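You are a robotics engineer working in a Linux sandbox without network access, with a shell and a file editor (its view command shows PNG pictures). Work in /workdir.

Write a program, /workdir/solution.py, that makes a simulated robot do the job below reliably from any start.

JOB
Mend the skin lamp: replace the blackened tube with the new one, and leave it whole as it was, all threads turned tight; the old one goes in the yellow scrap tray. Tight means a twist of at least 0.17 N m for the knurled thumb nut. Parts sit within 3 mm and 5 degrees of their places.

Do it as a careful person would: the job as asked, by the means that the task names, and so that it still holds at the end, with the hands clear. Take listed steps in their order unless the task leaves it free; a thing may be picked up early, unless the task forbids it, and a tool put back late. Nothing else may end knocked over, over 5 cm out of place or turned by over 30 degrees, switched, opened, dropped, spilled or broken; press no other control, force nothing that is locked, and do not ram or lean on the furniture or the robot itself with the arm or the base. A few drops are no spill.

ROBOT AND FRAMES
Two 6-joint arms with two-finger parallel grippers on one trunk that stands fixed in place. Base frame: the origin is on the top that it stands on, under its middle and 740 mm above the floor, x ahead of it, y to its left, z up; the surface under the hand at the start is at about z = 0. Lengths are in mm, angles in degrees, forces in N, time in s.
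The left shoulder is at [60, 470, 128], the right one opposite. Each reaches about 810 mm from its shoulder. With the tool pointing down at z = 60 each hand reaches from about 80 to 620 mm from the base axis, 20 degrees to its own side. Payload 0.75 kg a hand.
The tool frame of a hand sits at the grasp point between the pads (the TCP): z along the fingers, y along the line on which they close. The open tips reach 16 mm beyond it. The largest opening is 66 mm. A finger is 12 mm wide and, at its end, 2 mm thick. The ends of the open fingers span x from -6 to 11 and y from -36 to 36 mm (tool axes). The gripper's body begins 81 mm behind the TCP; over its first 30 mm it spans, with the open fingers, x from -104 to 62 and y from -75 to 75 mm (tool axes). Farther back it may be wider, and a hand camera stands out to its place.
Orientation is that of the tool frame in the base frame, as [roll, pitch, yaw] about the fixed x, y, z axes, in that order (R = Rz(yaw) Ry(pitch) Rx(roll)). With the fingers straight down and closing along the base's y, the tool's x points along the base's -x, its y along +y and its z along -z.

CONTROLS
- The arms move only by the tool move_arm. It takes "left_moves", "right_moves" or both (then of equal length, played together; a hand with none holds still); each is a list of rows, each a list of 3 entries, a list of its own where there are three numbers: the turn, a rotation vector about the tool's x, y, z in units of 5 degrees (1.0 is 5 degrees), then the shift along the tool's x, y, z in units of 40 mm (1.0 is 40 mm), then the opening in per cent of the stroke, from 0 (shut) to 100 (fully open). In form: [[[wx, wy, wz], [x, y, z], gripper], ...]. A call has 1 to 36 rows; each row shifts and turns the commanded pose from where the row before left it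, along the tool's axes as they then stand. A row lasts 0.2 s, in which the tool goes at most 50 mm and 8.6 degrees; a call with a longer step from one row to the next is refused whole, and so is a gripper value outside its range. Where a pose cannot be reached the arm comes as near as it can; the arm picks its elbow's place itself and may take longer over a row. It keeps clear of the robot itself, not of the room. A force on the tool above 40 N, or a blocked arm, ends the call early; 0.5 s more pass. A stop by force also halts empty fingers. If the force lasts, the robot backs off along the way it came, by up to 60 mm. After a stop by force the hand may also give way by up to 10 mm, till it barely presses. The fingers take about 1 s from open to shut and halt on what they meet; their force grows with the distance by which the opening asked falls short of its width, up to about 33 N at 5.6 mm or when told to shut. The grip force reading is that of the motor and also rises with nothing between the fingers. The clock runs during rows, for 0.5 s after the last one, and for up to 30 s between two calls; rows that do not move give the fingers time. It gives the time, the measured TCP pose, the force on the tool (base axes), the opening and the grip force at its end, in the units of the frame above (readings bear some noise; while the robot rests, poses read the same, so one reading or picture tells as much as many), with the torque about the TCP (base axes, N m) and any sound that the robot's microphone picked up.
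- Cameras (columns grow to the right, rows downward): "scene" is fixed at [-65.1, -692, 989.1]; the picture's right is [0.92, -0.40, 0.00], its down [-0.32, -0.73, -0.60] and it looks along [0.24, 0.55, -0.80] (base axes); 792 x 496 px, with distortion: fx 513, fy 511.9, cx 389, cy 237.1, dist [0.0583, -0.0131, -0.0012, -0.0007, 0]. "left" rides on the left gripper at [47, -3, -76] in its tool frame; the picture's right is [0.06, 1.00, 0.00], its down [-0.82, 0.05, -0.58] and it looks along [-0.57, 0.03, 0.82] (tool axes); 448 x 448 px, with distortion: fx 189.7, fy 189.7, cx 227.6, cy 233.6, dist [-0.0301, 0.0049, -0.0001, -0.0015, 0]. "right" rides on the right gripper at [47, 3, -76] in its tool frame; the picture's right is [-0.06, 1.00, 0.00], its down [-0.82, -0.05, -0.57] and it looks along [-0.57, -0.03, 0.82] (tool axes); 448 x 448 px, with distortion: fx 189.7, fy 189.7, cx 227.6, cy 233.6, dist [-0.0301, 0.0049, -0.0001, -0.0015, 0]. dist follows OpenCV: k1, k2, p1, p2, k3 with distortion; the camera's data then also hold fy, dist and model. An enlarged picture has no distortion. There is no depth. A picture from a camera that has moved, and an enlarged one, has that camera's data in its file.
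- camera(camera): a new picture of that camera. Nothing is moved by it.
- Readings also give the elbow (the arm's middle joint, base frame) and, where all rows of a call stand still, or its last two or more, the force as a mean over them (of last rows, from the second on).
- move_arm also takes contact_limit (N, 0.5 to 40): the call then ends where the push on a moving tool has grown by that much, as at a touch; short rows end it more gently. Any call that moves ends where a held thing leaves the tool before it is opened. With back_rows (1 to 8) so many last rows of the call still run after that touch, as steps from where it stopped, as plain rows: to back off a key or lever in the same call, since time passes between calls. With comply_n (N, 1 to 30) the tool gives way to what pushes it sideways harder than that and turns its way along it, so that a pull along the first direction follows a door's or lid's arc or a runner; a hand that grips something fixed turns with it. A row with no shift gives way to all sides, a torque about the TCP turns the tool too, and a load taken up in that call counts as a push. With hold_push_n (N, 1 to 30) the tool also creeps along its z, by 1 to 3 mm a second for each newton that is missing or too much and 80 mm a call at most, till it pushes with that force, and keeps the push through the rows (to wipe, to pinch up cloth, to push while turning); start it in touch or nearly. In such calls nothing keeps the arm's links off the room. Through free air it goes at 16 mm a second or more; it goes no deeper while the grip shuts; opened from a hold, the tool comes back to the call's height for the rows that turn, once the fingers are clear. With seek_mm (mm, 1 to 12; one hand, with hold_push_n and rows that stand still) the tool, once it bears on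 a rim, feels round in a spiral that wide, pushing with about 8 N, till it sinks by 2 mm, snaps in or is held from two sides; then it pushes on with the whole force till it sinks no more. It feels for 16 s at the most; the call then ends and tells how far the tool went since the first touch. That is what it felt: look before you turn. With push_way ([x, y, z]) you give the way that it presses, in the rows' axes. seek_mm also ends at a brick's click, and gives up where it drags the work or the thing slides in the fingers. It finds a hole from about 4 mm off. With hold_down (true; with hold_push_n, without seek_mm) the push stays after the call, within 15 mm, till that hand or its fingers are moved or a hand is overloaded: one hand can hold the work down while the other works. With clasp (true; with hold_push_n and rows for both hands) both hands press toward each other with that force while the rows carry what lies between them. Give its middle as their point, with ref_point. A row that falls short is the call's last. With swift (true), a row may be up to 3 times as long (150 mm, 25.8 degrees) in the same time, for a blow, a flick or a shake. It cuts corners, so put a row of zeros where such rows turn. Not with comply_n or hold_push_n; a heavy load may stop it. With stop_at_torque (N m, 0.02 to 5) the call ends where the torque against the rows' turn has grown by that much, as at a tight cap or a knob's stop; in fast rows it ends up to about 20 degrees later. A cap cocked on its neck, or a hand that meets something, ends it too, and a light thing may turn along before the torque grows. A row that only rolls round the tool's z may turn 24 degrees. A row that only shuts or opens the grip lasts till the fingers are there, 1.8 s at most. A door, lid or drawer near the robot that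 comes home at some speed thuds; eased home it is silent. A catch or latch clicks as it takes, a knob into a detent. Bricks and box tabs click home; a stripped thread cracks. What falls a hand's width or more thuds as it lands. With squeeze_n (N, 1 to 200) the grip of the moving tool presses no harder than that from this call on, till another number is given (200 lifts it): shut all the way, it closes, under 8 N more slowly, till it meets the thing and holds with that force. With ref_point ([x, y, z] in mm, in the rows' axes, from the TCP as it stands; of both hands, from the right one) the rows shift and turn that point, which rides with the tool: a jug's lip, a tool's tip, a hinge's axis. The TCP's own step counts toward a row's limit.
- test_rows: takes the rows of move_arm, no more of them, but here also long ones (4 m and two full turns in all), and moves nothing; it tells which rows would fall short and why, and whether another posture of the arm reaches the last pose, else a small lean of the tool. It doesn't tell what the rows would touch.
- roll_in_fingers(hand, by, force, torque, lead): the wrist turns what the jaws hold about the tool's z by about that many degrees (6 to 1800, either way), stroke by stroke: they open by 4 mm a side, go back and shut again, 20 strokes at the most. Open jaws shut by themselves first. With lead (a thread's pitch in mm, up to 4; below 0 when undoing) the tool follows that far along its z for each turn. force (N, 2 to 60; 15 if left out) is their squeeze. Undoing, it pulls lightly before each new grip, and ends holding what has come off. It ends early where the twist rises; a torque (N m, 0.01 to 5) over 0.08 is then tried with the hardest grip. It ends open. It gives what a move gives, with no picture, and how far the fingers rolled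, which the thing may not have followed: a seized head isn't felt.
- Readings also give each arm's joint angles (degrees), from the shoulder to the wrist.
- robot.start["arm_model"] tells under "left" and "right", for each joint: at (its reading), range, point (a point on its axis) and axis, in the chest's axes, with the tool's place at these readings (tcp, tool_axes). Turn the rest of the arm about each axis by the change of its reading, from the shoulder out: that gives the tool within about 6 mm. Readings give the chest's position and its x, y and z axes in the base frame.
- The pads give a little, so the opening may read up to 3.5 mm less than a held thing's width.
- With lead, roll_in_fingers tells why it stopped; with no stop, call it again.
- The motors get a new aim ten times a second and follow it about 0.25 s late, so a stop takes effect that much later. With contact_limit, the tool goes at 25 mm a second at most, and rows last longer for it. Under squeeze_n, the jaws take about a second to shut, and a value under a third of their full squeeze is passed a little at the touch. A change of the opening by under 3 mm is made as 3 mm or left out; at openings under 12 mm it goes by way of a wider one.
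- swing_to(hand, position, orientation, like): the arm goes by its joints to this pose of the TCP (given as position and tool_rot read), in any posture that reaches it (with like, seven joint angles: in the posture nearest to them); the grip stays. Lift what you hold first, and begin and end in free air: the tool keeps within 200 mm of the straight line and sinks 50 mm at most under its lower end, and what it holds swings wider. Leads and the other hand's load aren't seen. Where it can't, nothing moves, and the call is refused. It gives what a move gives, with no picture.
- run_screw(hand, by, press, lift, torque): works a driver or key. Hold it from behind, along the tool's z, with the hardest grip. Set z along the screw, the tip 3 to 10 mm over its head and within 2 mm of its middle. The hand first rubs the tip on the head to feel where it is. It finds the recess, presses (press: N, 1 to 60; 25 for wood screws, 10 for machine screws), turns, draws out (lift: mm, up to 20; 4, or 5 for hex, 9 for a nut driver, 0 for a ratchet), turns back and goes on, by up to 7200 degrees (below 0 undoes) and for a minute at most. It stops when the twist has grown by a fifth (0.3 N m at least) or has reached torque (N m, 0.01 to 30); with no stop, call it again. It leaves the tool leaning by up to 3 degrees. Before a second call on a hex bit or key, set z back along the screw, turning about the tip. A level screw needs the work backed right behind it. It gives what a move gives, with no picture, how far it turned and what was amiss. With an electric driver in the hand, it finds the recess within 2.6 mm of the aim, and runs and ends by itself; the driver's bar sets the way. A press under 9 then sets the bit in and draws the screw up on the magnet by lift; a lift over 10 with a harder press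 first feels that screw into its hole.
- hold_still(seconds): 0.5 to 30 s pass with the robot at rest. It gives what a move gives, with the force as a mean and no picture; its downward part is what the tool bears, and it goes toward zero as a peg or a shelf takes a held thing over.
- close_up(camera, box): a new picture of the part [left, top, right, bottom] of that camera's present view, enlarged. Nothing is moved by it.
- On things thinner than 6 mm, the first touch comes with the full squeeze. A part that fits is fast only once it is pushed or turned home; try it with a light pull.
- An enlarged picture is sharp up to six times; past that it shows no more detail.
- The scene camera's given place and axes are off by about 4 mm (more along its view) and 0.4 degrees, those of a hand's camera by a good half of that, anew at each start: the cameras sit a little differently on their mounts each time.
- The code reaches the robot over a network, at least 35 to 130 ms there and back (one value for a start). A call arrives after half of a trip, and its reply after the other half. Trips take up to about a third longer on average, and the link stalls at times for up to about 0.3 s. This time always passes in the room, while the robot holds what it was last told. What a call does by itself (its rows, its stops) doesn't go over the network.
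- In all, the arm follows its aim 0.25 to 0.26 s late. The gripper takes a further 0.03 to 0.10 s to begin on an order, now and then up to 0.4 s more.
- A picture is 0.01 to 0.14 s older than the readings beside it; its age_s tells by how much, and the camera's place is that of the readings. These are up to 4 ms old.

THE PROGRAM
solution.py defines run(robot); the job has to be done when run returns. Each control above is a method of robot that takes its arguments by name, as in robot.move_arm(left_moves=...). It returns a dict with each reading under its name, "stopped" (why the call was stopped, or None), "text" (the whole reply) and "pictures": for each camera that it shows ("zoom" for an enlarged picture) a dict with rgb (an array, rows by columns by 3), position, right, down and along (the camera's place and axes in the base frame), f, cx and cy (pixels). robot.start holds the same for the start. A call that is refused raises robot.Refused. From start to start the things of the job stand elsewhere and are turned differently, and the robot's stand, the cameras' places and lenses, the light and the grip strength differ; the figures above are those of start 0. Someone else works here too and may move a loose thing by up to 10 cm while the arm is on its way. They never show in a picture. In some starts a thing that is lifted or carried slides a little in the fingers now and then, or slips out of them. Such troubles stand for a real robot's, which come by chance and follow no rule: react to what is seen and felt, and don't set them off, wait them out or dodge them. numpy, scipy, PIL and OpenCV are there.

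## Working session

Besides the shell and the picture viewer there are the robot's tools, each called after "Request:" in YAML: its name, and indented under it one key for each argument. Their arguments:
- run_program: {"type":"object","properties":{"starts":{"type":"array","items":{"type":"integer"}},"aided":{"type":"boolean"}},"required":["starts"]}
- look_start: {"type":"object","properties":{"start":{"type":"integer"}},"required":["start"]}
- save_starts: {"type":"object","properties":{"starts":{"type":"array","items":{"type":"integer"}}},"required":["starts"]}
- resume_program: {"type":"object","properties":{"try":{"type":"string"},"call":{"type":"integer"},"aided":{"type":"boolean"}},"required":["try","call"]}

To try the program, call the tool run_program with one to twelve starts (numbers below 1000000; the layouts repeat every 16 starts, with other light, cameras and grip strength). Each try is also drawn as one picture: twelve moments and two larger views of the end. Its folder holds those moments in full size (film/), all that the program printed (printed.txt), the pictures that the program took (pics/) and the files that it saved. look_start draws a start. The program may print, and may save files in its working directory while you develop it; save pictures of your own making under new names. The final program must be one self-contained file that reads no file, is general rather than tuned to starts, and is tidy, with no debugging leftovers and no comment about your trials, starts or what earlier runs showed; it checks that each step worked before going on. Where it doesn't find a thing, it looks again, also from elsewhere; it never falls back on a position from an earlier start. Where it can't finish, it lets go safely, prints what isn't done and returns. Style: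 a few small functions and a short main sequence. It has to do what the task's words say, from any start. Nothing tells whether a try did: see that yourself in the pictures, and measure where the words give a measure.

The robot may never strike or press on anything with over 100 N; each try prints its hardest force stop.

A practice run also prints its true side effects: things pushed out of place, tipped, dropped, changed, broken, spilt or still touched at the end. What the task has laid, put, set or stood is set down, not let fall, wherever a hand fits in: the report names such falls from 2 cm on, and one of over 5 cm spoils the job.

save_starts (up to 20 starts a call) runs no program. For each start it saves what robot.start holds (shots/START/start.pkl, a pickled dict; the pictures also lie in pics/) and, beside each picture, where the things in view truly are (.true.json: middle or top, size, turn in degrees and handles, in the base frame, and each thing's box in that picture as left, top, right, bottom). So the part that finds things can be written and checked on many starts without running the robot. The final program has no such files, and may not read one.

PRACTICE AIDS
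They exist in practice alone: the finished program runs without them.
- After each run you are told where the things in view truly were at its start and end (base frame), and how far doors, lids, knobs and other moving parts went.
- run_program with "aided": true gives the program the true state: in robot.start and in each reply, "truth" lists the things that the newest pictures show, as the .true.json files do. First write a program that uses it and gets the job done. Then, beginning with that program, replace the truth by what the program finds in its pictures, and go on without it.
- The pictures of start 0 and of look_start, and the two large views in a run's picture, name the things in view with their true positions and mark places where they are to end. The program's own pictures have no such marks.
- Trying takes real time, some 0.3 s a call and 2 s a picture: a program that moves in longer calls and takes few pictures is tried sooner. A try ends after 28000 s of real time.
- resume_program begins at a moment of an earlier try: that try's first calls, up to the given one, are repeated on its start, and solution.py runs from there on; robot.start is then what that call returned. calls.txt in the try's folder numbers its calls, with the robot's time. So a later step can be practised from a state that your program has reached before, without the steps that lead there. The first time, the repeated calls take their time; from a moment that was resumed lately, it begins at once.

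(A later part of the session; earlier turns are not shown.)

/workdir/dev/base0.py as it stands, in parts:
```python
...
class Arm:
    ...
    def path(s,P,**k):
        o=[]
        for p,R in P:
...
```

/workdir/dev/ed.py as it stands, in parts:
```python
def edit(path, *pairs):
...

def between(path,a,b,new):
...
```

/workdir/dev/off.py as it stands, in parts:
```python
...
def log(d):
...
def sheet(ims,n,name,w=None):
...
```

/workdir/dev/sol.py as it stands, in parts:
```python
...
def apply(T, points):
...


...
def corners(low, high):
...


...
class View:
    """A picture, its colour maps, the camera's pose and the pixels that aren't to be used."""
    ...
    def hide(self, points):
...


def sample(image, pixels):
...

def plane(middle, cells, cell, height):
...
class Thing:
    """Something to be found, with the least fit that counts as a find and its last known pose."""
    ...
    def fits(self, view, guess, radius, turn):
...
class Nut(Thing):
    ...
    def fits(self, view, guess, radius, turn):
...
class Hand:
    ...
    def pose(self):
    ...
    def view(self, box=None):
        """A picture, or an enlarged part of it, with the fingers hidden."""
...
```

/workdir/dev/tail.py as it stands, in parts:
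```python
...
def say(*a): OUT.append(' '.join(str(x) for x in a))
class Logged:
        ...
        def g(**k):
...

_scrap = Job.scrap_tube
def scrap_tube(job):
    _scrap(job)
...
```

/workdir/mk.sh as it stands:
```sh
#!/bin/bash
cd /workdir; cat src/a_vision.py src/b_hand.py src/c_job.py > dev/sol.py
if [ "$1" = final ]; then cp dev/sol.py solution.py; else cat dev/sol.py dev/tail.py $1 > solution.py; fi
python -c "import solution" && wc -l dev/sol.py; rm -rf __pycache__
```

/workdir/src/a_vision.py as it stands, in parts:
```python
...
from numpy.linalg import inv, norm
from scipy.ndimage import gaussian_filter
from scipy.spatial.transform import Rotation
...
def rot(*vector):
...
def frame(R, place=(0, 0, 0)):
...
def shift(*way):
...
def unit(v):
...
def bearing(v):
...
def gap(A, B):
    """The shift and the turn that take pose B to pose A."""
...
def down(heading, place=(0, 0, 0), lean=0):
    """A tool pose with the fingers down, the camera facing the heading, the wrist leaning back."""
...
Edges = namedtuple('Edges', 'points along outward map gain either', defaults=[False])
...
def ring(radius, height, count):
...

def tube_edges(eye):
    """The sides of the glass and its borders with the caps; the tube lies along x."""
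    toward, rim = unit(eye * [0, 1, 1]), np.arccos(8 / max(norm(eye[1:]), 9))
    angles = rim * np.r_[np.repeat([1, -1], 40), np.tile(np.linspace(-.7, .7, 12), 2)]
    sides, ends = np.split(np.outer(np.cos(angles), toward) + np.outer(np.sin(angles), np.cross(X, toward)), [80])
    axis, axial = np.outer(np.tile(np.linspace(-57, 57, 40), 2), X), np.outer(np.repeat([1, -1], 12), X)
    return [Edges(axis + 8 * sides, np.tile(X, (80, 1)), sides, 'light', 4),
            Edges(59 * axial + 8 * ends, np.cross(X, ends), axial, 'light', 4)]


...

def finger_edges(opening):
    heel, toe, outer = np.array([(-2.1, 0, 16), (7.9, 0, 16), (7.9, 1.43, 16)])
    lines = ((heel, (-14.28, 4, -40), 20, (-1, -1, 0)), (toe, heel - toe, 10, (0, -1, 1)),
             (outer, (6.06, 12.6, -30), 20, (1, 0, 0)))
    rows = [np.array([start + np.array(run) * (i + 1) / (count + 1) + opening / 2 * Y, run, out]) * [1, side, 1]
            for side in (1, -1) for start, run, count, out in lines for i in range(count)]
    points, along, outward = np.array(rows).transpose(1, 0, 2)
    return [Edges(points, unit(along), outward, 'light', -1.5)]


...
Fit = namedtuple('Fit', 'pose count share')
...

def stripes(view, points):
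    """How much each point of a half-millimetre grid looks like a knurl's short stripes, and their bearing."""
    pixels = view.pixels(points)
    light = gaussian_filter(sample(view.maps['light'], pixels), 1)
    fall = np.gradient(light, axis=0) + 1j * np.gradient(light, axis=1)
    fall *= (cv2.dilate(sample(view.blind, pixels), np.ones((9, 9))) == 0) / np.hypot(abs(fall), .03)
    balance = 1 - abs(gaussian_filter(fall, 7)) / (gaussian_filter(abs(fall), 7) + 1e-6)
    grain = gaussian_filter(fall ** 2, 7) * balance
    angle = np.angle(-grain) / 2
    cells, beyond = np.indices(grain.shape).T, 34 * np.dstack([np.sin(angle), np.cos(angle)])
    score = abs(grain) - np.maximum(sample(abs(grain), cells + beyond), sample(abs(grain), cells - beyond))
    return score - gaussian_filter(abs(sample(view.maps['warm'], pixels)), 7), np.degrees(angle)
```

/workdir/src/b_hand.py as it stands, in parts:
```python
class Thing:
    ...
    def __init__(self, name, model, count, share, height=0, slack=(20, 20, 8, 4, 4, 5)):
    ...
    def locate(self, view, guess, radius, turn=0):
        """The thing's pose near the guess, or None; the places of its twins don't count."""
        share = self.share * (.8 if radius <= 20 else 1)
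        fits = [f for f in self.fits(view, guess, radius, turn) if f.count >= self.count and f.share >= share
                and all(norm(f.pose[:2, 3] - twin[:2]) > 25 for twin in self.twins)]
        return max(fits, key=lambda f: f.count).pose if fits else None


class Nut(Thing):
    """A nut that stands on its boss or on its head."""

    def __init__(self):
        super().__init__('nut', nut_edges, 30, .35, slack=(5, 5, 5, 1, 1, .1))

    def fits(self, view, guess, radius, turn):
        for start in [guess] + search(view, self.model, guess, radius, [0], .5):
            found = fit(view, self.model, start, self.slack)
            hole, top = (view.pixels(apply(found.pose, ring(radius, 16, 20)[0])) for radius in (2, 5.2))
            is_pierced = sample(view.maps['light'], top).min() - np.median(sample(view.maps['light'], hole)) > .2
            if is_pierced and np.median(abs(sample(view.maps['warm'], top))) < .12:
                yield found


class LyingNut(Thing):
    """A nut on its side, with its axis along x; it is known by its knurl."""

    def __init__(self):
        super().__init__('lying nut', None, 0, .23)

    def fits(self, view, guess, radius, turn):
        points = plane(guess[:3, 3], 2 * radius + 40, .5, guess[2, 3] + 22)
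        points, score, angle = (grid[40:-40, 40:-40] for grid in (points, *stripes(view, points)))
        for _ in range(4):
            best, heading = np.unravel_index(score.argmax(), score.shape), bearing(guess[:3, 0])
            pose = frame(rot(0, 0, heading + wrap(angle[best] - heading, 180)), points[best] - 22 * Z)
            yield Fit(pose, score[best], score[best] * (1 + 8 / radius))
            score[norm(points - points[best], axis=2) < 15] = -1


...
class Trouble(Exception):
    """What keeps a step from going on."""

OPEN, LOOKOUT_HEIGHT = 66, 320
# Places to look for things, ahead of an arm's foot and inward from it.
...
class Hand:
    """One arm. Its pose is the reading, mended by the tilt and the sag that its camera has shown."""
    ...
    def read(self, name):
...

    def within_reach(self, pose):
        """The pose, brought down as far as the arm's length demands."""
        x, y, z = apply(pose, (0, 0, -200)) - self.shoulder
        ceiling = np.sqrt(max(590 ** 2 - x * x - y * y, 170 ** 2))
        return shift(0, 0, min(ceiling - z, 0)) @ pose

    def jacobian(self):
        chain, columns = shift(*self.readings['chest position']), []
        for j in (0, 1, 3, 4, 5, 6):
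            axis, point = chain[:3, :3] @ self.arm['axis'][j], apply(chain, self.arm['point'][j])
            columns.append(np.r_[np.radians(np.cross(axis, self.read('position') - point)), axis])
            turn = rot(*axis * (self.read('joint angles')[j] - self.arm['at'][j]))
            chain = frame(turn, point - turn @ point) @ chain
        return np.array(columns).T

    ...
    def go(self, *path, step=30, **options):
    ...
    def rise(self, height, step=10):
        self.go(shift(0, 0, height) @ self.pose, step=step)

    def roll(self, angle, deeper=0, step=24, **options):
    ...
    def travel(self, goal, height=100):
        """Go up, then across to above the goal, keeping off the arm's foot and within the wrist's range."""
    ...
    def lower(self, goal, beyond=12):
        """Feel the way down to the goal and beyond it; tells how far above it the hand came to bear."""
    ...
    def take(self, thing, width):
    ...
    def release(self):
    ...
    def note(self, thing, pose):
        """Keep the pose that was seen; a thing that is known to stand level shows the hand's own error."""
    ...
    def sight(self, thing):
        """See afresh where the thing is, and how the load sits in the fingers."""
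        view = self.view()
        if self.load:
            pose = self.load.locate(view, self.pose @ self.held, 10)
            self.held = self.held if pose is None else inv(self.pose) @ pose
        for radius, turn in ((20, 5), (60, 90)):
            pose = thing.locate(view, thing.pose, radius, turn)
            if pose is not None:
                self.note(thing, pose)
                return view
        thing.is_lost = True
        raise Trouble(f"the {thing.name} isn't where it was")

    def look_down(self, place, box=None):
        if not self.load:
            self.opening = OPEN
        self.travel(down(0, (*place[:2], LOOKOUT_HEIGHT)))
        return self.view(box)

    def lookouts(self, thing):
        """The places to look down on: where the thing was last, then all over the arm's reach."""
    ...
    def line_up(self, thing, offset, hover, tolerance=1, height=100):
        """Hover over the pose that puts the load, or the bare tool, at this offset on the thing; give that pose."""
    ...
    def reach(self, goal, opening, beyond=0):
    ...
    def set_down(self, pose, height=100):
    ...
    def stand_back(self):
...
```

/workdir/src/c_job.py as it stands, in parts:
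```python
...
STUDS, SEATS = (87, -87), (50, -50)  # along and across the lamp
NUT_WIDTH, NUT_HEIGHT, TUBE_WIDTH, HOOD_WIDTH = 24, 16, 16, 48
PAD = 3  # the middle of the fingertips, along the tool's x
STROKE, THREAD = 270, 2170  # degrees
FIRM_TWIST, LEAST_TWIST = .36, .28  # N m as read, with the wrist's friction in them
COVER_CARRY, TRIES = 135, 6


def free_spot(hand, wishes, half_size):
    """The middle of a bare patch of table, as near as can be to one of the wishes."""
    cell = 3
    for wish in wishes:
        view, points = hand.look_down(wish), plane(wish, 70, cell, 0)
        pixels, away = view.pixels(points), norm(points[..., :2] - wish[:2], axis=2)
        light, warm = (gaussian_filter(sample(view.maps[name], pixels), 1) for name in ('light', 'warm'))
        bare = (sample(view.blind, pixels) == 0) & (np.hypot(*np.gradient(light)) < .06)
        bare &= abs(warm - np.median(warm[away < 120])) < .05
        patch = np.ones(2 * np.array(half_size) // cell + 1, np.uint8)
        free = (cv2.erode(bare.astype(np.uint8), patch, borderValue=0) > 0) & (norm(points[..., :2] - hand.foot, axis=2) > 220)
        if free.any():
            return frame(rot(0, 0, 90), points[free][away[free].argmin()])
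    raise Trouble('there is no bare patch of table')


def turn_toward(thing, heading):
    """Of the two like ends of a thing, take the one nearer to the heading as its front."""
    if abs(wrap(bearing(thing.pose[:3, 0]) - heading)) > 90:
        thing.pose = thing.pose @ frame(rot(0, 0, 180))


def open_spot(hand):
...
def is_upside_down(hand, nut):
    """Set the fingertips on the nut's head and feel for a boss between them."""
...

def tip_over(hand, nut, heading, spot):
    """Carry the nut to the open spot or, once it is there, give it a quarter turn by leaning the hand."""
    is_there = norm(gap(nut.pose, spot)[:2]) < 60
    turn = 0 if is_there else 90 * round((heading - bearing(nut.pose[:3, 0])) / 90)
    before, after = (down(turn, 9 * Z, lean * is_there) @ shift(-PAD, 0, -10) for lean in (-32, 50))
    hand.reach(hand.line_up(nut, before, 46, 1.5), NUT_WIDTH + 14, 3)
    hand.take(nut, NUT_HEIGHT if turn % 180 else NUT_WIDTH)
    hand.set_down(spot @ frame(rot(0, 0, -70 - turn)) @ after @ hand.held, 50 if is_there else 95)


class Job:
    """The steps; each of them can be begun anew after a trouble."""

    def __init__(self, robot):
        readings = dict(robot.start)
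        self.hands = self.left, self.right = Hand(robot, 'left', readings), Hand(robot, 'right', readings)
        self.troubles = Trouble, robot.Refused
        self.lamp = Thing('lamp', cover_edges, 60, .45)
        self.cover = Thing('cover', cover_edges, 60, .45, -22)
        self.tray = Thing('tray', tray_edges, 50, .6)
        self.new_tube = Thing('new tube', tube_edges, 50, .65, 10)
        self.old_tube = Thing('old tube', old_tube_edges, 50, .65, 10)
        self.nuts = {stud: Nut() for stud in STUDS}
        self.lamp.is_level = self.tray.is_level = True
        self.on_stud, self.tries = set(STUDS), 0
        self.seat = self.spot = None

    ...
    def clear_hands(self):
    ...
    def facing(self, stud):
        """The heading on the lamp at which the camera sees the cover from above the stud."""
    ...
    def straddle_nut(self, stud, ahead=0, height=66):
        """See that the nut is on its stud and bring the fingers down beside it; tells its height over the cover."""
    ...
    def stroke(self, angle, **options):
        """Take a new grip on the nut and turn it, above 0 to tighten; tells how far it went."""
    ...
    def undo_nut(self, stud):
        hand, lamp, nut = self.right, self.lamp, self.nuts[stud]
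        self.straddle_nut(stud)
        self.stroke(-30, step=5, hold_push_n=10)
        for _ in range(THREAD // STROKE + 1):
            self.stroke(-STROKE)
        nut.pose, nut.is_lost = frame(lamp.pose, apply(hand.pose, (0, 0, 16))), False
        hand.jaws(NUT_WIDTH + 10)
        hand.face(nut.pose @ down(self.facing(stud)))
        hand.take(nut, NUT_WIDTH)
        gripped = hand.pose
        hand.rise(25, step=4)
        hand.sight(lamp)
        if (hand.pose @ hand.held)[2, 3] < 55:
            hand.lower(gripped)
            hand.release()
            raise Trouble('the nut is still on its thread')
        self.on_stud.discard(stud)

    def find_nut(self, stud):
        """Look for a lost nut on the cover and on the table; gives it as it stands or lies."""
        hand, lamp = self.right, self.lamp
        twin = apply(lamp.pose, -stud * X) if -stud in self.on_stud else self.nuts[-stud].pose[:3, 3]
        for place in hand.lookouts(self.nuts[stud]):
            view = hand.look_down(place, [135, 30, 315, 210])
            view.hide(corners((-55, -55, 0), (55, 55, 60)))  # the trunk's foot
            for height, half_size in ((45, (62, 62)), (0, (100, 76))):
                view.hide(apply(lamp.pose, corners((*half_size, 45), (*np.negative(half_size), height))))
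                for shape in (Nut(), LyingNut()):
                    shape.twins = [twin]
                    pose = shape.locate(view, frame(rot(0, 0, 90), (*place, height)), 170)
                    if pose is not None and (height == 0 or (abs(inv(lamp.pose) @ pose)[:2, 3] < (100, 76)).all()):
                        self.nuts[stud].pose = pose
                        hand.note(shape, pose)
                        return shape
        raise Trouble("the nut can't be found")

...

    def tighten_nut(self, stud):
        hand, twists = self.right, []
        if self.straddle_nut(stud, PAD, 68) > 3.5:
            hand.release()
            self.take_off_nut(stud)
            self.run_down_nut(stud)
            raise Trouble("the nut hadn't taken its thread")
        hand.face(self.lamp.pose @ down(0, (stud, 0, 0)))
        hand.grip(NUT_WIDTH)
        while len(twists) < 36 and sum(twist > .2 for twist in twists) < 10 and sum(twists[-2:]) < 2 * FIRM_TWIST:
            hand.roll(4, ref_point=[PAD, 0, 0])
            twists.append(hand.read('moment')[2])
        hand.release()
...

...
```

View /workdir/v/a.png

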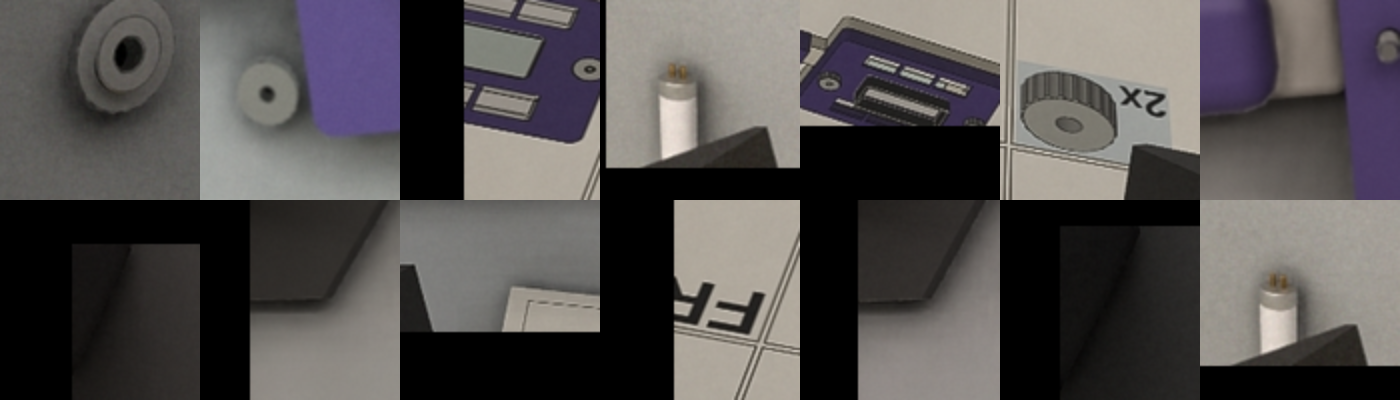

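```bash
cd /workdir && cat > dev/t17.py <<'E'
import sys; sys.path.insert(0,'/workdir/dev')
import pickle,glob,numpy as np,cv2
from sol import *
from off import sheet
D=pickle.load(open('dev/lying.pkl','rb'))
for r in '023_start22 024_start41 025_start43'.split():
    L=pickle.load(open(f'runs/{r}/log.pkl','rb')); V=pickle.load(open(f'runs/{r}/views.pkl','rb')); seen=set()
    for c,name,m,vp,guess,res,bl in V:
        if name=='lying nut' and c not in seen and L[c][0]=='camera':
            seen.add(c); D.append(dict(run=r,c=c,pic=L[c][2]['pictures']['right'],pose=vp,guess=guess,lamp=None,nuts=[(o['centre'],o.get('tilt')) for o in L[c][2]['truth'] if 'nut' in o['name'] and 'centre' in o],blind=np.unpackbits(bl)[:448*448].reshape(448,448)))
def stripes2(view, points):
    pixels = view.pixels(points)
    light = gaussian_filter(sample(view.maps['light'], pixels), 1)
    fall = np.gradient(light, axis=0) + 1j * np.gradient(light, axis=1)
    blind = cv2.dilate(sample(view.blind, pixels), np.ones((9, 9)))
    fall *= (1 - blind) / np.hypot(abs(fall), .03)
    busy = abs(fall) ** 2 + .15 * blind
    balance = 1 - abs(gaussian_filter(fall, 7)) / (gaussian_filter(abs(fall), 7) + 1e-6)
    grain = gaussian_filter(fall ** 2, 7) * balance
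    angle = np.angle(-grain) / 2
    cells, beyond = np.indices(grain.shape).T, 34 * np.dstack([np.sin(angle), np.cos(angle)])
    score = abs(grain) - np.maximum(sample(abs(grain), cells + beyond), sample(abs(grain), cells - beyond))
    return score, gaussian_filter(abs(sample(view.maps['warm'], pixels)), 12), gaussian_filter(busy, 14), gaussian_filter(busy, 50)
R=[]
for d in D:
    v=View(d['pic']); v.pose=d['pose']; v.blind=d['blind'].copy()
    if d['lamp'] is not None: v.hide(apply(d['lamp'], corners((100,76,45),(-100,-76,0))))
    P=plane(d['guess'][:3,3],380 if d['lamp'] is not None else 80,.5,22); S=[g[40:-40,40:-40] for g in stripes2(v,P)]; P=P[40:-40,40:-40]
    s=S[0]-2*S[1]+2*S[2]-3*S[3]
    for _ in range(4):
        b=np.unravel_index(s.argmax(),s.shape)
        if s[b]<.12: break
        k='F'
        for c,t in d['nuts']:
            if norm(P[b][:2]-c[:2])<32: k='T' if t and 60<t<120 else 'S'
        u=v.pixels(P[b][None])[0].astype(int).clip(0,447)
        im=np.pad(d['pic']['rgb'],((50,50),(50,50),(0,0)))[u[1]:u[1]+100,u[0]:u[0]+100,::-1]
        R.append((k,d['run'][-2:],d['c'],P[b][:2].round(),np.array([g[b] for g in S]).round(2),round(s[b],2),im))
        s[norm(P-P[b],axis=2)<20]=-1
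R.sort(key=lambda r:(r[0],-r[5]))
for k,n in (('T',20),('S',3),('F',14)):
    for r in [r for r in R if r[0]==k][:n]: print(*r[:6])
sheet([cv2.resize(r[6],None,fx=1.5,fy=1.5) for r in R if r[0]=='F'][:14],7,'a')
E
python dev/t17.py
```

```text
T 41 354 [ 303. -737.] [0.44 0.03 0.53 0.12] 1.09
T 41 341 [121.  43.] [0.4  0.02 0.5  0.11] 0.99
T 16 88 [ 99. -22.] [0.36 0.03 0.63 0.2 ] 0.98
T 41 336 [122.  45.] [0.39 0.02 0.47 0.1 ] 0.98
T 41 339 [121.  43.] [0.37 0.02 0.49 0.11] 0.96
T 41 333 [126.  48.] [0.3  0.02 0.52 0.13] 0.9
T 41 362 [ 304. -732.] [0.36 0.03 0.47 0.13] 0.86
T 41 359 [ 303. -732.] [0.36 0.03 0.47 0.13] 0.85
T 22 259 [ 321. -151.] [0.4  0.04 0.41 0.1 ] 0.84
T 41 357 [ 304. -733.] [0.27 0.03 0.44 0.1 ] 0.79
T 22 256 [ 320. -146.] [0.38 0.04 0.37 0.1 ] 0.75
T 22 272 [ 320. -146.] [0.38 0.04 0.37 0.1 ] 0.75
T 22 262 [ 321. -154.] [0.29 0.04 0.42 0.11] 0.72
T 16 101 [ 89. -25.] [0.27 0.02 0.5  0.18] 0.69
T 16 114 [ 88. -25.] [0.24 0.02 0.5  0.18] 0.65
T 22 264 [ 320. -155.] [0.27 0.04 0.4  0.11] 0.65
T 22 222 [ 301. -145.] [0.2  0.02 0.42 0.12] 0.64
T 22 296 [ 301. -145.] [0.19 0.03 0.43 0.13] 0.62
T 22 234 [ 320. -145.] [0.33 0.04 0.34 0.11] 0.6
T 41 359 [ 321. -723.] [0.18 0.03 0.29 0.13] 0.3
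S 33 86 [133.  28.] [0.44 0.02 0.6  0.16] 1.13
S 33 103 [86. 97.] [0.43 0.02 0.58 0.15] 1.08
S 43 444 [ 246. -323.] [0.47 0.01 0.43 0.11] 0.95
F 43 455 [ 458. -175.] [0.42 0.05 0.74 0.34] 0.79
F 43 444 [ 447. -177.] [0.58 0.03 0.64 0.34] 0.77
F 43 455 [ 477. -321.] [0.33 0.03 0.57 0.21] 0.76
F 43 427 [61. -6.] [0.41 0.02 0.39 0.15] 0.7
F 22 222 [ 280. -327.] [0.4  0.03 0.42 0.17] 0.67
F 43 455 [519. -87.] [0.36 0.03 0.47 0.2 ] 0.65
F 43 455 [ 428. -310.] [0.55 0.08 0.45 0.23] 0.6
F 33 103 [ 63. -13.] [0.32 0.03 0.42 0.18] 0.56
F 22 220 [ 268. -336.] [0.25 0.05 0.39 0.12] 0.55
F 43 167 [ 291. -338.] [0.07 0.03 0.52 0.17] 0.55
F 22 296 [ 277. -326.] [0.3  0.04 0.38 0.15] 0.52
F 16 229 [211. -10.] [0.37 0.04 0.46 0.23] 0.51
F 36 451 [ 157. -428.] [0.26 0.03 0.37 0.15] 0.5
F 39 414 [ 152. -422.] [0.23 0.02 0.37 0.15] 0.48
```

View /workdir/v/a.png

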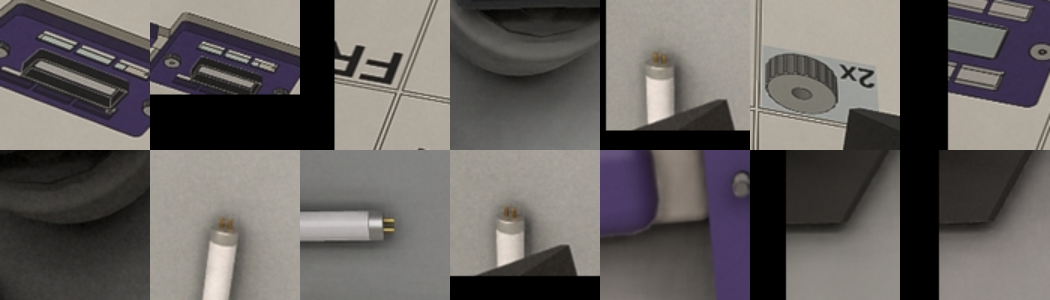

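```bash
cd /workdir && cat dev/dv.py; for r in runs/025*; do echo -n "${r:5}:"; grep "old tube 300" $r/trace.txt | grep -oE "@[0-9]+" | tr -d '@\n'; echo -n " "; grep -E "old tube (20|60)" $r/trace.txt | grep -oE "\[\([0-9]+, [0-9.]+\)" | tr '\n' ' '; echo; done; python - <<'E'
import sys; sys.path.insert(0,'/workdir/dev')
import pickle,glob
from sol import *
from off import sheet
ims=[]
for r in sorted(glob.glob('runs/025*')):
    L=pickle.load(open(f'{r}/log.pkl','rb')); V=pickle.load(open(f'{r}/views.pkl','rb'))
    for c,name,m,vp,guess,res,bl in V:
        if name=='old tube' and vp[2,3]>300:
            v=View(L[c][2]['pictures']['left']); v.pose=vp; u=v.pixels(np.array([[255,160,12.]]))[0].astype(int)
            im=L[c][2]['pictures']['left']['rgb'][u[1]-35:u[1]+35,u[0]-65:u[0]+65,::-1]
            ims.append(cv2.resize(im,None,fx=3,fy=3,interpolation=cv2.INTER_CUBIC))
sheet(ims,4,'a')
E
```

```text
import sys; sys.path.insert(0,'/workdir/dev')
from off import *
import sol
from sol import *
def getview(L,V,i,name):
    i,name,model,vp,guess,r,blind=[v for v in V if v[0]==i and v[1]==name][0]
    p=list(L[i][2]['pictures'].values())[0]; v=View(p); v.pose=vp; v.blind=np.unpackbits(blind).reshape(v.blind.shape); v.raw=p['rgb']
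    return v,getattr(sol,model),guess,r
def drawn(v,model,pose,s=1.5):
    im=cv2.resize((255*(v.raw[:,:,::-1]/255.)**.75).astype(np.uint8),None,fx=s,fy=s)
    for e in model(apply(inv(pose),v.pose[:3,3])):
        at,n,found,shown=match_edges(v,pose,e,2); px=v.pixels(apply(pose,e.points)); miss=abs(((at-px)*n).sum(1))
        for p,f,sh,m in zip(px,found,shown,miss):
            if sh: cv2.circle(im,tuple(int(x) for x in (p+.5)*s),1,(0,255,0) if f and m<.8 else (0,255,255) if f else (0,0,255),-1)
    return im
if __name__=='__main__':
    ims=[]
    for a in sys.argv[2:]:
        run,i,name=a.split(':'); L=log(run); V=pickle.load(open(f'/workdir/runs/{run}/views.pkl','rb'))
        v,model,guess,r=getview(L,V,int(i),name); ims.append(drawn(v,model,r if r is not None else fit(v,model,guess,(20,20,8,4,4,5)).pose))
    sheet(ims,int(sys.argv[1]),'a')
025_start33: 
025_start36:220 [(95, 0.91) 
025_start37:227 [(95, 0.91) 
025_start38:228 [(94, 0.9) 
025_start39:227 [(96, 0.92) 
025_start40:225 [(96, 0.92) 
025_start41:228 [(90, 0.87) 
025_start43:301 [(97, 0.93) 
```

View /workdir/v/a.png

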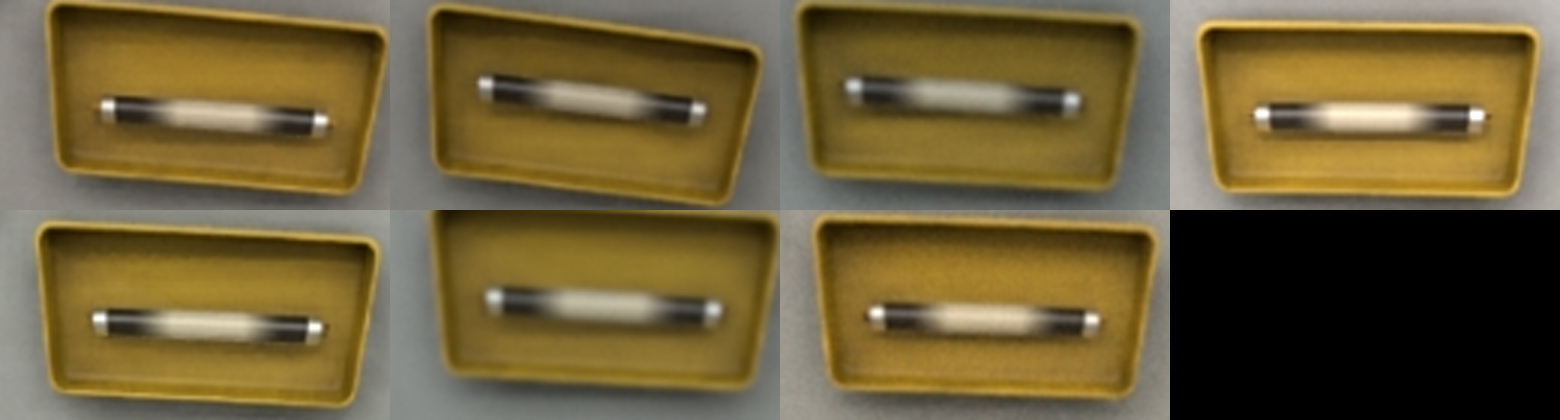

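```bash
cd /workdir && cat dev/ed.py && python - <<'E'
import sys; sys.path.insert(0,'/workdir/dev')
from ed import *
between('src/a_vision.py','def tube_edges(eye):','def finger_edges','''def tube_edges(eye, stretch=np.linspace(-57, 57, 40), gain=4):
    """A stretch of the glass's sides, and its borders with the caps; the tube lies along x."""
    toward, rim = unit(eye * [0, 1, 1]), np.arccos(8 / max(norm(eye[1:]), 9))
    sides, ends = (np.outer(np.cos(rim * part), toward) + np.outer(np.sin(rim * part), np.cross(X, toward))
                   for part in (np.repeat([1, -1], len(stretch)), np.tile(np.linspace(-.7, .7, 12), 2)))
    axial = np.outer(np.repeat([1, -1], 12), X)
    return [Edges(np.outer(np.tile(stretch, 2), X) + 8 * sides, np.tile(X, (len(sides), 1)), sides, 'light', gain),
            Edges(59 * axial + 8 * ends, np.cross(X, ends), axial, 'light', gain)]


def old_tube_edges(eye):
    blackened = np.linspace(36, 57, 14)
    return tube_edges(eye, np.r_[blackened, -blackened], -4) + tube_edges(eye, np.linspace(-20, 20, 12))[:1]


''')
E
./mk.sh; cat > dev/t18.py <<'E'
import sys; sys.path.insert(0,'/workdir/dev')
import pickle,glob
from sol import *
for r in sorted(glob.glob('runs/025*')):
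    L=pickle.load(open(f'{r}/log.pkl','rb')); V=pickle.load(open(f'{r}/views.pkl','rb')); out=[]
    for c,name,m,vp,guess,res,bl in V:
        if name=='old tube':
            v=View(L[c][2]['pictures']['left']); v.pose=vp; v.blind=np.unpackbits(bl).reshape(448,448)
            t=Thing('o',old_tube_edges,50,.65)
            far=vp[2,3]>300
            F=sorted(t.fits(v,guess,300 if far else 20,90 if far else 5),key=lambda f:-f.count)
            G=[f for f in F if norm(gap(f.pose,F[0].pose)[:2])>10]
            out.append((F[0].pose[:3,3].round().tolist() if far else '',int(F[0].count),round(float(F[0].share),2),round(float(G[0].share),2) if G else 0))
    print(r[-2:],*out[-3:])
E
python dev/t18.py
```

```text
def edit(path, *pairs):
    path = '/workdir/' + path; s = open(path).read()
    for a, b in zip(pairs[::2], pairs[1::2]):
        assert s.count(a) == 1, (s.count(a), a)
        s = s.replace(a, b)
    open(path, 'w').write(s)

def between(path,a,b,new):
    path='/workdir/'+path; s=open(path).read(); i=s.index(a); j=s.index(b,i); open(path,'w').write(s[:i]+new+s[j:])
1009 dev/sol.py
33
36 ('', 74, 0.89, 0.32) ('', 72, 0.69, 0.32) ([258.0, 171.0, 18.0], 87, 0.84, 0.46)
37 ('', 64, 0.91, 0.38) ('', 72, 0.69, 0.36) ([250.0, 163.0, 17.0], 95, 0.91, 0.24)
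38 ('', 67, 0.82, 0.27) ('', 71, 0.68, 0.27) ([251.0, 151.0, 14.0], 59, 0.57, 0.33)
39 ('', 68, 0.79, 0.39) ('', 73, 0.7, 0.41) ([262.0, 161.0, 16.0], 66, 0.63, 0.4)
40 ('', 66, 0.8, 0.35) ('', 74, 0.71, 0.39) ([258.0, 166.0, 19.0], 91, 0.88, 0.32)
41 ('', 58, 0.71, 0.38) ('', 65, 0.62, 0.38) ([251.0, 169.0, 16.0], 62, 0.6, 0.32)
43 ('', 71, 0.84, 0.35) ('', 73, 0.7, 0.43) ([257.0, 163.0, 18.0], 60, 0.58, 0.4)
```

```bash
cd /workdir && python - <<'E'
import sys; sys.path.insert(0,'/workdir/dev')
from ed import *
s=open('src/a_vision.py').read(); s=s[:s.index('def stripes(')]+'''def knurl_score(view, points):
    """How much each point of a half-millimetre grid looks like a lone patch of short stripes, and their bearing."""
    pixels = view.pixels(points)
    light, blind = blur(sample(view.maps['light'], pixels), 1), cv2.dilate(sample(view.blind, pixels), np.ones((9, 9)))
    fall = np.gradient(light, axis=0) + 1j * np.gradient(light, axis=1)
    fall *= (1 - blind) / np.hypot(abs(fall), .03)
    grain = blur(fall ** 2, 7) * (1 - abs(blur(fall, 7)) / (blur(abs(fall), 7) + 1e-6))
    angle, busy = np.angle(-grain) / 2, abs(fall) ** 2 + .15 * blind
    cells, beyond = np.indices(grain.shape).T, 34 * np.dstack([np.sin(angle), np.cos(angle)])
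    striped = abs(grain) - np.maximum(sample(abs(grain), cells + beyond), sample(abs(grain), cells - beyond))
    lone, coloured = 2 * blur(busy, 14) - 3 * blur(busy, 50), 2 * blur(abs(sample(view.maps['warm'], pixels)), 12)
    return striped + lone - coloured, np.degrees(angle)
'''
s=s.replace('from scipy.ndimage import gaussian_filter','from scipy.ndimage import gaussian_filter as blur')
open('src/a_vision.py','w').write(s)

edit('src/b_hand.py',
'''        return max(fits, key=lambda f: f.count).pose if fits else None
''','''        return max(fits, key=lambda f: f.count).pose if fits else None

    def locate_held(self, view, guess):
        pose = self.locate(view, guess, 10)
        return guess if pose is None else pose
''',
'''                yield found

''','''                yield found

    def locate_held(self, view, guess):
        """The fingers hide its sides, so the picture tells its direction but not its distance."""
        pose = super().locate_held(view, guess)
        ray = apply(pose, 16 * Z) - view.pose[:3, 3]
        return shift(*ray * (guess[2, 3] - pose[2, 3]) / ray[2]) @ pose

''',
"None, 0, .23)","None, 0, .57)",
"(points, *stripes(view, points)))\n","(points, *knurl_score(view, points)))\n",
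"yield Fit(pose, score[best], score[best] * (1 + 8 / radius))","yield Fit(pose, score[best], score[best])",
'''            pose = self.load.locate(view, self.pose @ self.held, 10)
            self.held = self.held if pose is None else inv(self.pose) @ pose
''','''            self.held = inv(self.pose) @ self.load.locate_held(view, self.pose @ self.held)
''',
"OPEN, LOOKOUT_HEIGHT = 66, 320","OPEN, ARM_LENGTH, LOOKOUT_HEIGHT = 66, 580, 320",
"        self.go(shift(0, 0, height) @ self.pose, step=step)","        self.go(self.within_reach(shift(0, 0, height) @ self.pose), step=step)",
"        self.travel(down(0, (*place[:2], LOOKOUT_HEIGHT)))\n","        out = place[:2] - self.foot\n        self.travel(down(0, (*self.foot + unit(out) * np.clip(norm(out), 185, 470), LOOKOUT_HEIGHT)))\n",
)
between('src/b_hand.py','    def within_reach','    def jacobian','''    def within_reach(self, pose):
        """The pose, brought down and in as far as the arm's length demands."""
        wrist = apply(pose, -200 * Z) - self.shoulder
        height = min(wrist[2], np.sqrt(max(ARM_LENGTH ** 2 - norm(wrist[:2]) ** 2, 170 ** 2)))
        out = min(norm(wrist[:2]), np.sqrt(ARM_LENGTH ** 2 - height ** 2))
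        return shift(*np.r_[out * unit(wrist[:2]), height] - wrist) @ pose

''')

between('src/c_job.py','def free_spot','def turn_toward','''def free_spot(hand, wishes, half_size):
    """The middle of a bare patch of table, as near as can be to one of the wishes."""
    cell = 3
    for wish in np.array(wishes):
        view, points = hand.look_down(wish), plane(wish, 70, cell, 0)
        pixels, away = view.pixels(points), norm(points[..., :2] - wish[:2], axis=2)
        light, warm = (blur(sample(view.maps[name], pixels), 1) for name in ('light', 'warm'))
        bare = (sample(view.blind, pixels) == 0) & (np.hypot(*np.gradient(light)) < .06)
        bare &= abs(warm - np.median(warm[away < 120])) < .05
        patch = np.ones(2 * np.array(half_size) // cell + 1, np.uint8)
        out = norm(points[..., :2] - hand.foot, axis=2)
        free = (cv2.erode(bare.astype(np.uint8), patch, borderValue=0) > 0) & (out > 220) & (out < WORKING_REACH - 20)
        if free.any():
            return frame(rot(0, 0, 90), points[free][away[free].argmin()])
    raise Trouble('there is no bare patch of table')


''')
between('src/c_job.py','def tip_over','class Job','''def move_nut(hand, nut, heading, spot, tip):
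    """Carry the nut to the spot; to tip it is to give it a quarter turn by leaning the hand."""
    turn = 0 if tip else 90 * round((heading - bearing(nut.pose[:3, 0])) / 90)
    before, after = (down(turn, 9 * Z, lean * tip) @ shift(-PAD, 0, -10) for lean in (-32, 50))
    hand.reach(hand.line_up(nut, before, 46, 1.5), NUT_WIDTH + 14, 3)
    hand.take(nut, NUT_HEIGHT if turn % 180 else NUT_WIDTH)
    hand.set_down(spot @ frame(rot(0, 0, (-160 if hand.side == 'left' else -70) - turn)) @ after @ hand.held, 50 if tip else 95)


''')
edit('src/c_job.py',"COVER_CARRY, TRIES = 135, 6","COVER_CARRY, WORKING_REACH, TRIES = 135, 545, 8",
"old_tube_edges, 50, .65, 10)","old_tube_edges, 45, .52, 10)")
E
grep -n "spot @ frame" -B8 src/c_job.py | head -20
```

```text
51-
52-
53-def move_nut(hand, nut, heading, spot, tip):
54-    """Carry the nut to the spot; to tip it is to give it a quarter turn by leaning the hand."""
55-    turn = 0 if tip else 90 * round((heading - bearing(nut.pose[:3, 0])) / 90)
56-    before, after = (down(turn, 9 * Z, lean * tip) @ shift(-PAD, 0, -10) for lean in (-32, 50))
57-    hand.reach(hand.line_up(nut, before, 46, 1.5), NUT_WIDTH + 14, 3)
58-    hand.take(nut, NUT_HEIGHT if turn % 180 else NUT_WIDTH)
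59:    hand.set_down(spot @ frame(rot(0, 0, (-160 if hand.side == 'left' else -70) - turn)) @ after @ hand.held, 50 if tip else 95)
```

```bash
cd /workdir && python - <<'E'
import sys; sys.path.insert(0,'/workdir/dev')
from ed import *
edit('src/c_job.py',"(-160 if hand.side == 'left' else -70) - turn","-70 - turn",
'''            raise Trouble('the nut is still on its thread')
        self.on_stud.discard(stud)
''','''            raise Trouble('the nut is still on its thread')
''')
between('src/c_job.py','    def find_nut','    def tighten_nut','''    def spot_nut(self, hand, place, twin, least_knurl):
        """Look down on the place for a nut that stands on the cover, or stands or lies on the table."""
        view, lamp = hand.look_down(place, [135, 30, 315, 210]), self.lamp.pose
        view.hide(np.r_[ring(62, 0, 12)[0], ring(62, 40, 12)[0]])  # the trunk's foot
        for nut, height, (x, y) in ((Nut(), 45, (62, 62)), (Nut(), 0, (100, 76)), (LyingNut(least_knurl), 0, (0, 0))):
            view.hide(apply(lamp, corners((x, y, 45), (-x, -y, height))))
            nut.twins = [twin]
            pose = nut.locate(view, frame(rot(0, 0, 90), (*place, height)), 170)
            if pose is not None and ((abs(inv(lamp) @ pose)[:2, 3] < (100, 76)).all() if height else pose[0, 3] < 400):
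                hand.note(nut, pose)
                return nut

    def find_nut(self, stud):
        """Search for a lost nut; gives it as it stands or lies."""
        twin = apply(self.lamp.pose, -stud * X) if -stud in self.on_stud else self.nuts[-stud].pose[:3, 3]
        for hand, least_knurl in ((self.right, .72), (self.right, .57), (self.left, .57)):
            self.clear_hands()
            for place in hand.lookouts(self.nuts[stud]):
                found = self.spot_nut(hand, place, twin, least_knurl)
                if found:
                    self.nuts[stud].pose = found.pose
                    self.left.stand_back()
                    return found
        raise Trouble("the nut can't be found")

    def nut_heading(self, nut):
        """The heading at which the fingers close along the lamp's nearest side, with the camera in the open."""
        along, across, _ = apply(inv(self.lamp.pose), nut.pose[:3, 3])
        return 90 if (abs(along) > abs(across) + 24) != (self.tries in (4, 6)) else 165 * (across < -120)

    def stand_up_nut(self, stud):
        """Bring a lost nut to stand on its boss, within the right hand's reach."""
        left, right, nut = self.left, self.right, self.nuts[stud]
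        spot = open_spot(right)
        for _ in range(8):
            found = self.find_nut(stud)
            is_far = norm(found.pose[:2, 3] - right.foot) > WORKING_REACH
            heading = -90 * (self.tries % 2) if is_far else self.nut_heading(found)
            if isinstance(found, Nut):
                found.pose = frame(rot(0, 0, heading), found.pose[:3, 3])
                if not is_far and not is_upside_down(right, found):
                    return right.note(nut, found.pose)
            if is_far:
                right.stand_back()
                move_nut(left, found, heading, self.nut_spot(left, max(STUDS)), False)
            else:
                move_nut(right, found, heading, spot, norm(gap(found.pose, spot)[:2]) < 60)
            nut.pose = found.pose
        raise Trouble("the nut doesn't come to stand on its boss")

    def nut_spot(self, hand, stud):
        return free_spot(hand, apply(self.lamp.pose, [(1.75 * stud, -55, 0), (stud, -130, 0)]), (36, 36))

    def pick_nut(self, stud):
        """Take up a loose nut with the fingertips on the table, so that they end level with its boss."""
        hand, nut = self.right, self.nuts[stud]
        if hand.load:
            hand.set_down(hand.load.pose)
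        if nut.is_lost or norm(nut.pose[:2, 3] - hand.foot) > WORKING_REACH:
            self.stand_up_nut(stud)
        nut.pose = frame(rot(0, 0, self.nut_heading(nut)), nut.pose[:3, 3])
        hand.reach(hand.line_up(nut, down(0, (PAD, 0, 17)), 27, .8), NUT_WIDTH + 10, 12)
        nut.pose[2, 3] = hand.pose[2, 3] - 16
        hand.take(nut, NUT_WIDTH)

    def take_off_nut(self, stud):
        hand, nut = self.right, self.nuts[stud]
        if hand.load is not nut:
            self.spot = self.nut_spot(hand, stud)
            self.undo_nut(stud) if stud in self.on_stud else self.pick_nut(stud)
        hand.set_down(self.spot, 82)
        self.on_stud.discard(stud)
        hand.sight(nut)

    def put_on_nut(self, stud):
        """Try light touches round the aim till the nut drops over the stud; rubbing would tilt it."""
        hand = self.right
        self.pick_nut(stud)
        self.on_stud.add(stud)  # the first place to look, should it slip out
        for x, y, _ in np.r_[np.zeros((2, 3)), ring(1, 0, 7)[0]]:
            goal = hand.line_up(self.lamp, frame(rot(0, 0, self.facing(stud)), (stud + x, y, 51)), 8, .6, 95)
            if hand.lower(goal) < 2.5:
                return hand.release()
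            hand.rise(15, step=5)
        raise Trouble("the nut doesn't go onto its stud")

    def run_down_nut(self, stud):
        if self.right.load or stud not in self.on_stud:
            self.put_on_nut(stud)
        self.straddle_nut(stud)
        to_go = THREAD - 80 - self.stroke(STROKE, step=16, stop_at_torque=.15, hold_push_n=5)
        for _ in range(THREAD // STROKE + 2):
            if to_go > 15:
                to_go -= self.stroke(min(to_go, STROKE), step=16, stop_at_torque=.15)
        self.right.release()

''')
edit('src/b_hand.py','''    def __init__(self):
        super().__init__('lying nut', None, 0, .57)''','''    def __init__(self, least_score):
        super().__init__('lying nut', None, 0, least_score)''')
E
./mk.sh; cat dev/x2.py; grep -n gaussian_filter src/*.py
```

```text
1037 dev/sol.py
def _run(robot):
    rng = np.random.default_rng(int(robot.start['pictures']['scene']['rgb'].sum()))
    job = Job(robot); hand = job.right; job.attempt(job.survey)
    sd = hand.set_down; todo = [1]
    def set_down(pose, height=100):
        if todo and height == 82:
            todo.pop(); goal = pose @ inv(hand.held); part = rng.uniform(0, 1.3); P = hand.pose
            hand.go(shift(*(min(part, 1) * (goal - P)[:2, 3]), 0) @ P)
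            hand.opening = OPEN; hand.roll(0); hand.opening = 0; hand.rise(10); hand.roll(0)
            say('DROP', part, truths('nut'))
        sd(pose, height)
    hand.set_down = set_down
    for stud in STUDS:
        todo[:] = [1]; print(job.attempt(job.take_off_nut, stud), truths('nut'))
src/a_vision.py:16:from scipy.ndimage import gaussian_filter as blur
```

```bash
cd /workdir && cat > dev/x2.py <<'E'
_run0 = _run
def _run(robot):
    rng = np.random.default_rng(int(robot.start['pictures']['scene']['rgb'].sum()))
    plans = [['far'], ['old tube'], ['new tube'], ['nut', 'old tube'], ['far', 'new tube'], ['old tube', 'new tube']]
    todo = plans[rng.integers(len(plans))]; print('drops', todo)
    travel = Hand.travel
    def slipping(hand, goal, height=100):
        name = hand.load and hand.load.name
        if name == 'nut' and 'far' in todo:
            todo.remove('far'); P = hand.pose; travel(hand, frame(P, (rng.uniform(80, 150), 78, 80)), 82); hand.go(frame(P, (*hand.pose[:2, 3] + (0, 12), 42)))
        elif name in todo:
            todo.remove(name); P = hand.pose; part = rng.uniform(.1, .95)
            travel(hand, frame(P, (*(P[:2, 3] + part * (goal - P)[:2, 3]), max(height, P[2, 3]))), height)
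        else:
            return travel(hand, goal, height)
        say('DROP', name); hand.opening = 45; hand.roll(0); hand.rise(25); hand.opening = 0; hand.roll(0)
    Hand.travel = slipping
    _run0(robot)
E
python - <<'E'
s=open('/workdir/dev/tail.py').read(); s=s[:s.index('\n_scrap = ')]; open('/workdir/dev/tail.py','w').write(s)
E
./mk.sh dev/x2.py
```

```text
1037 dev/sol.py
```

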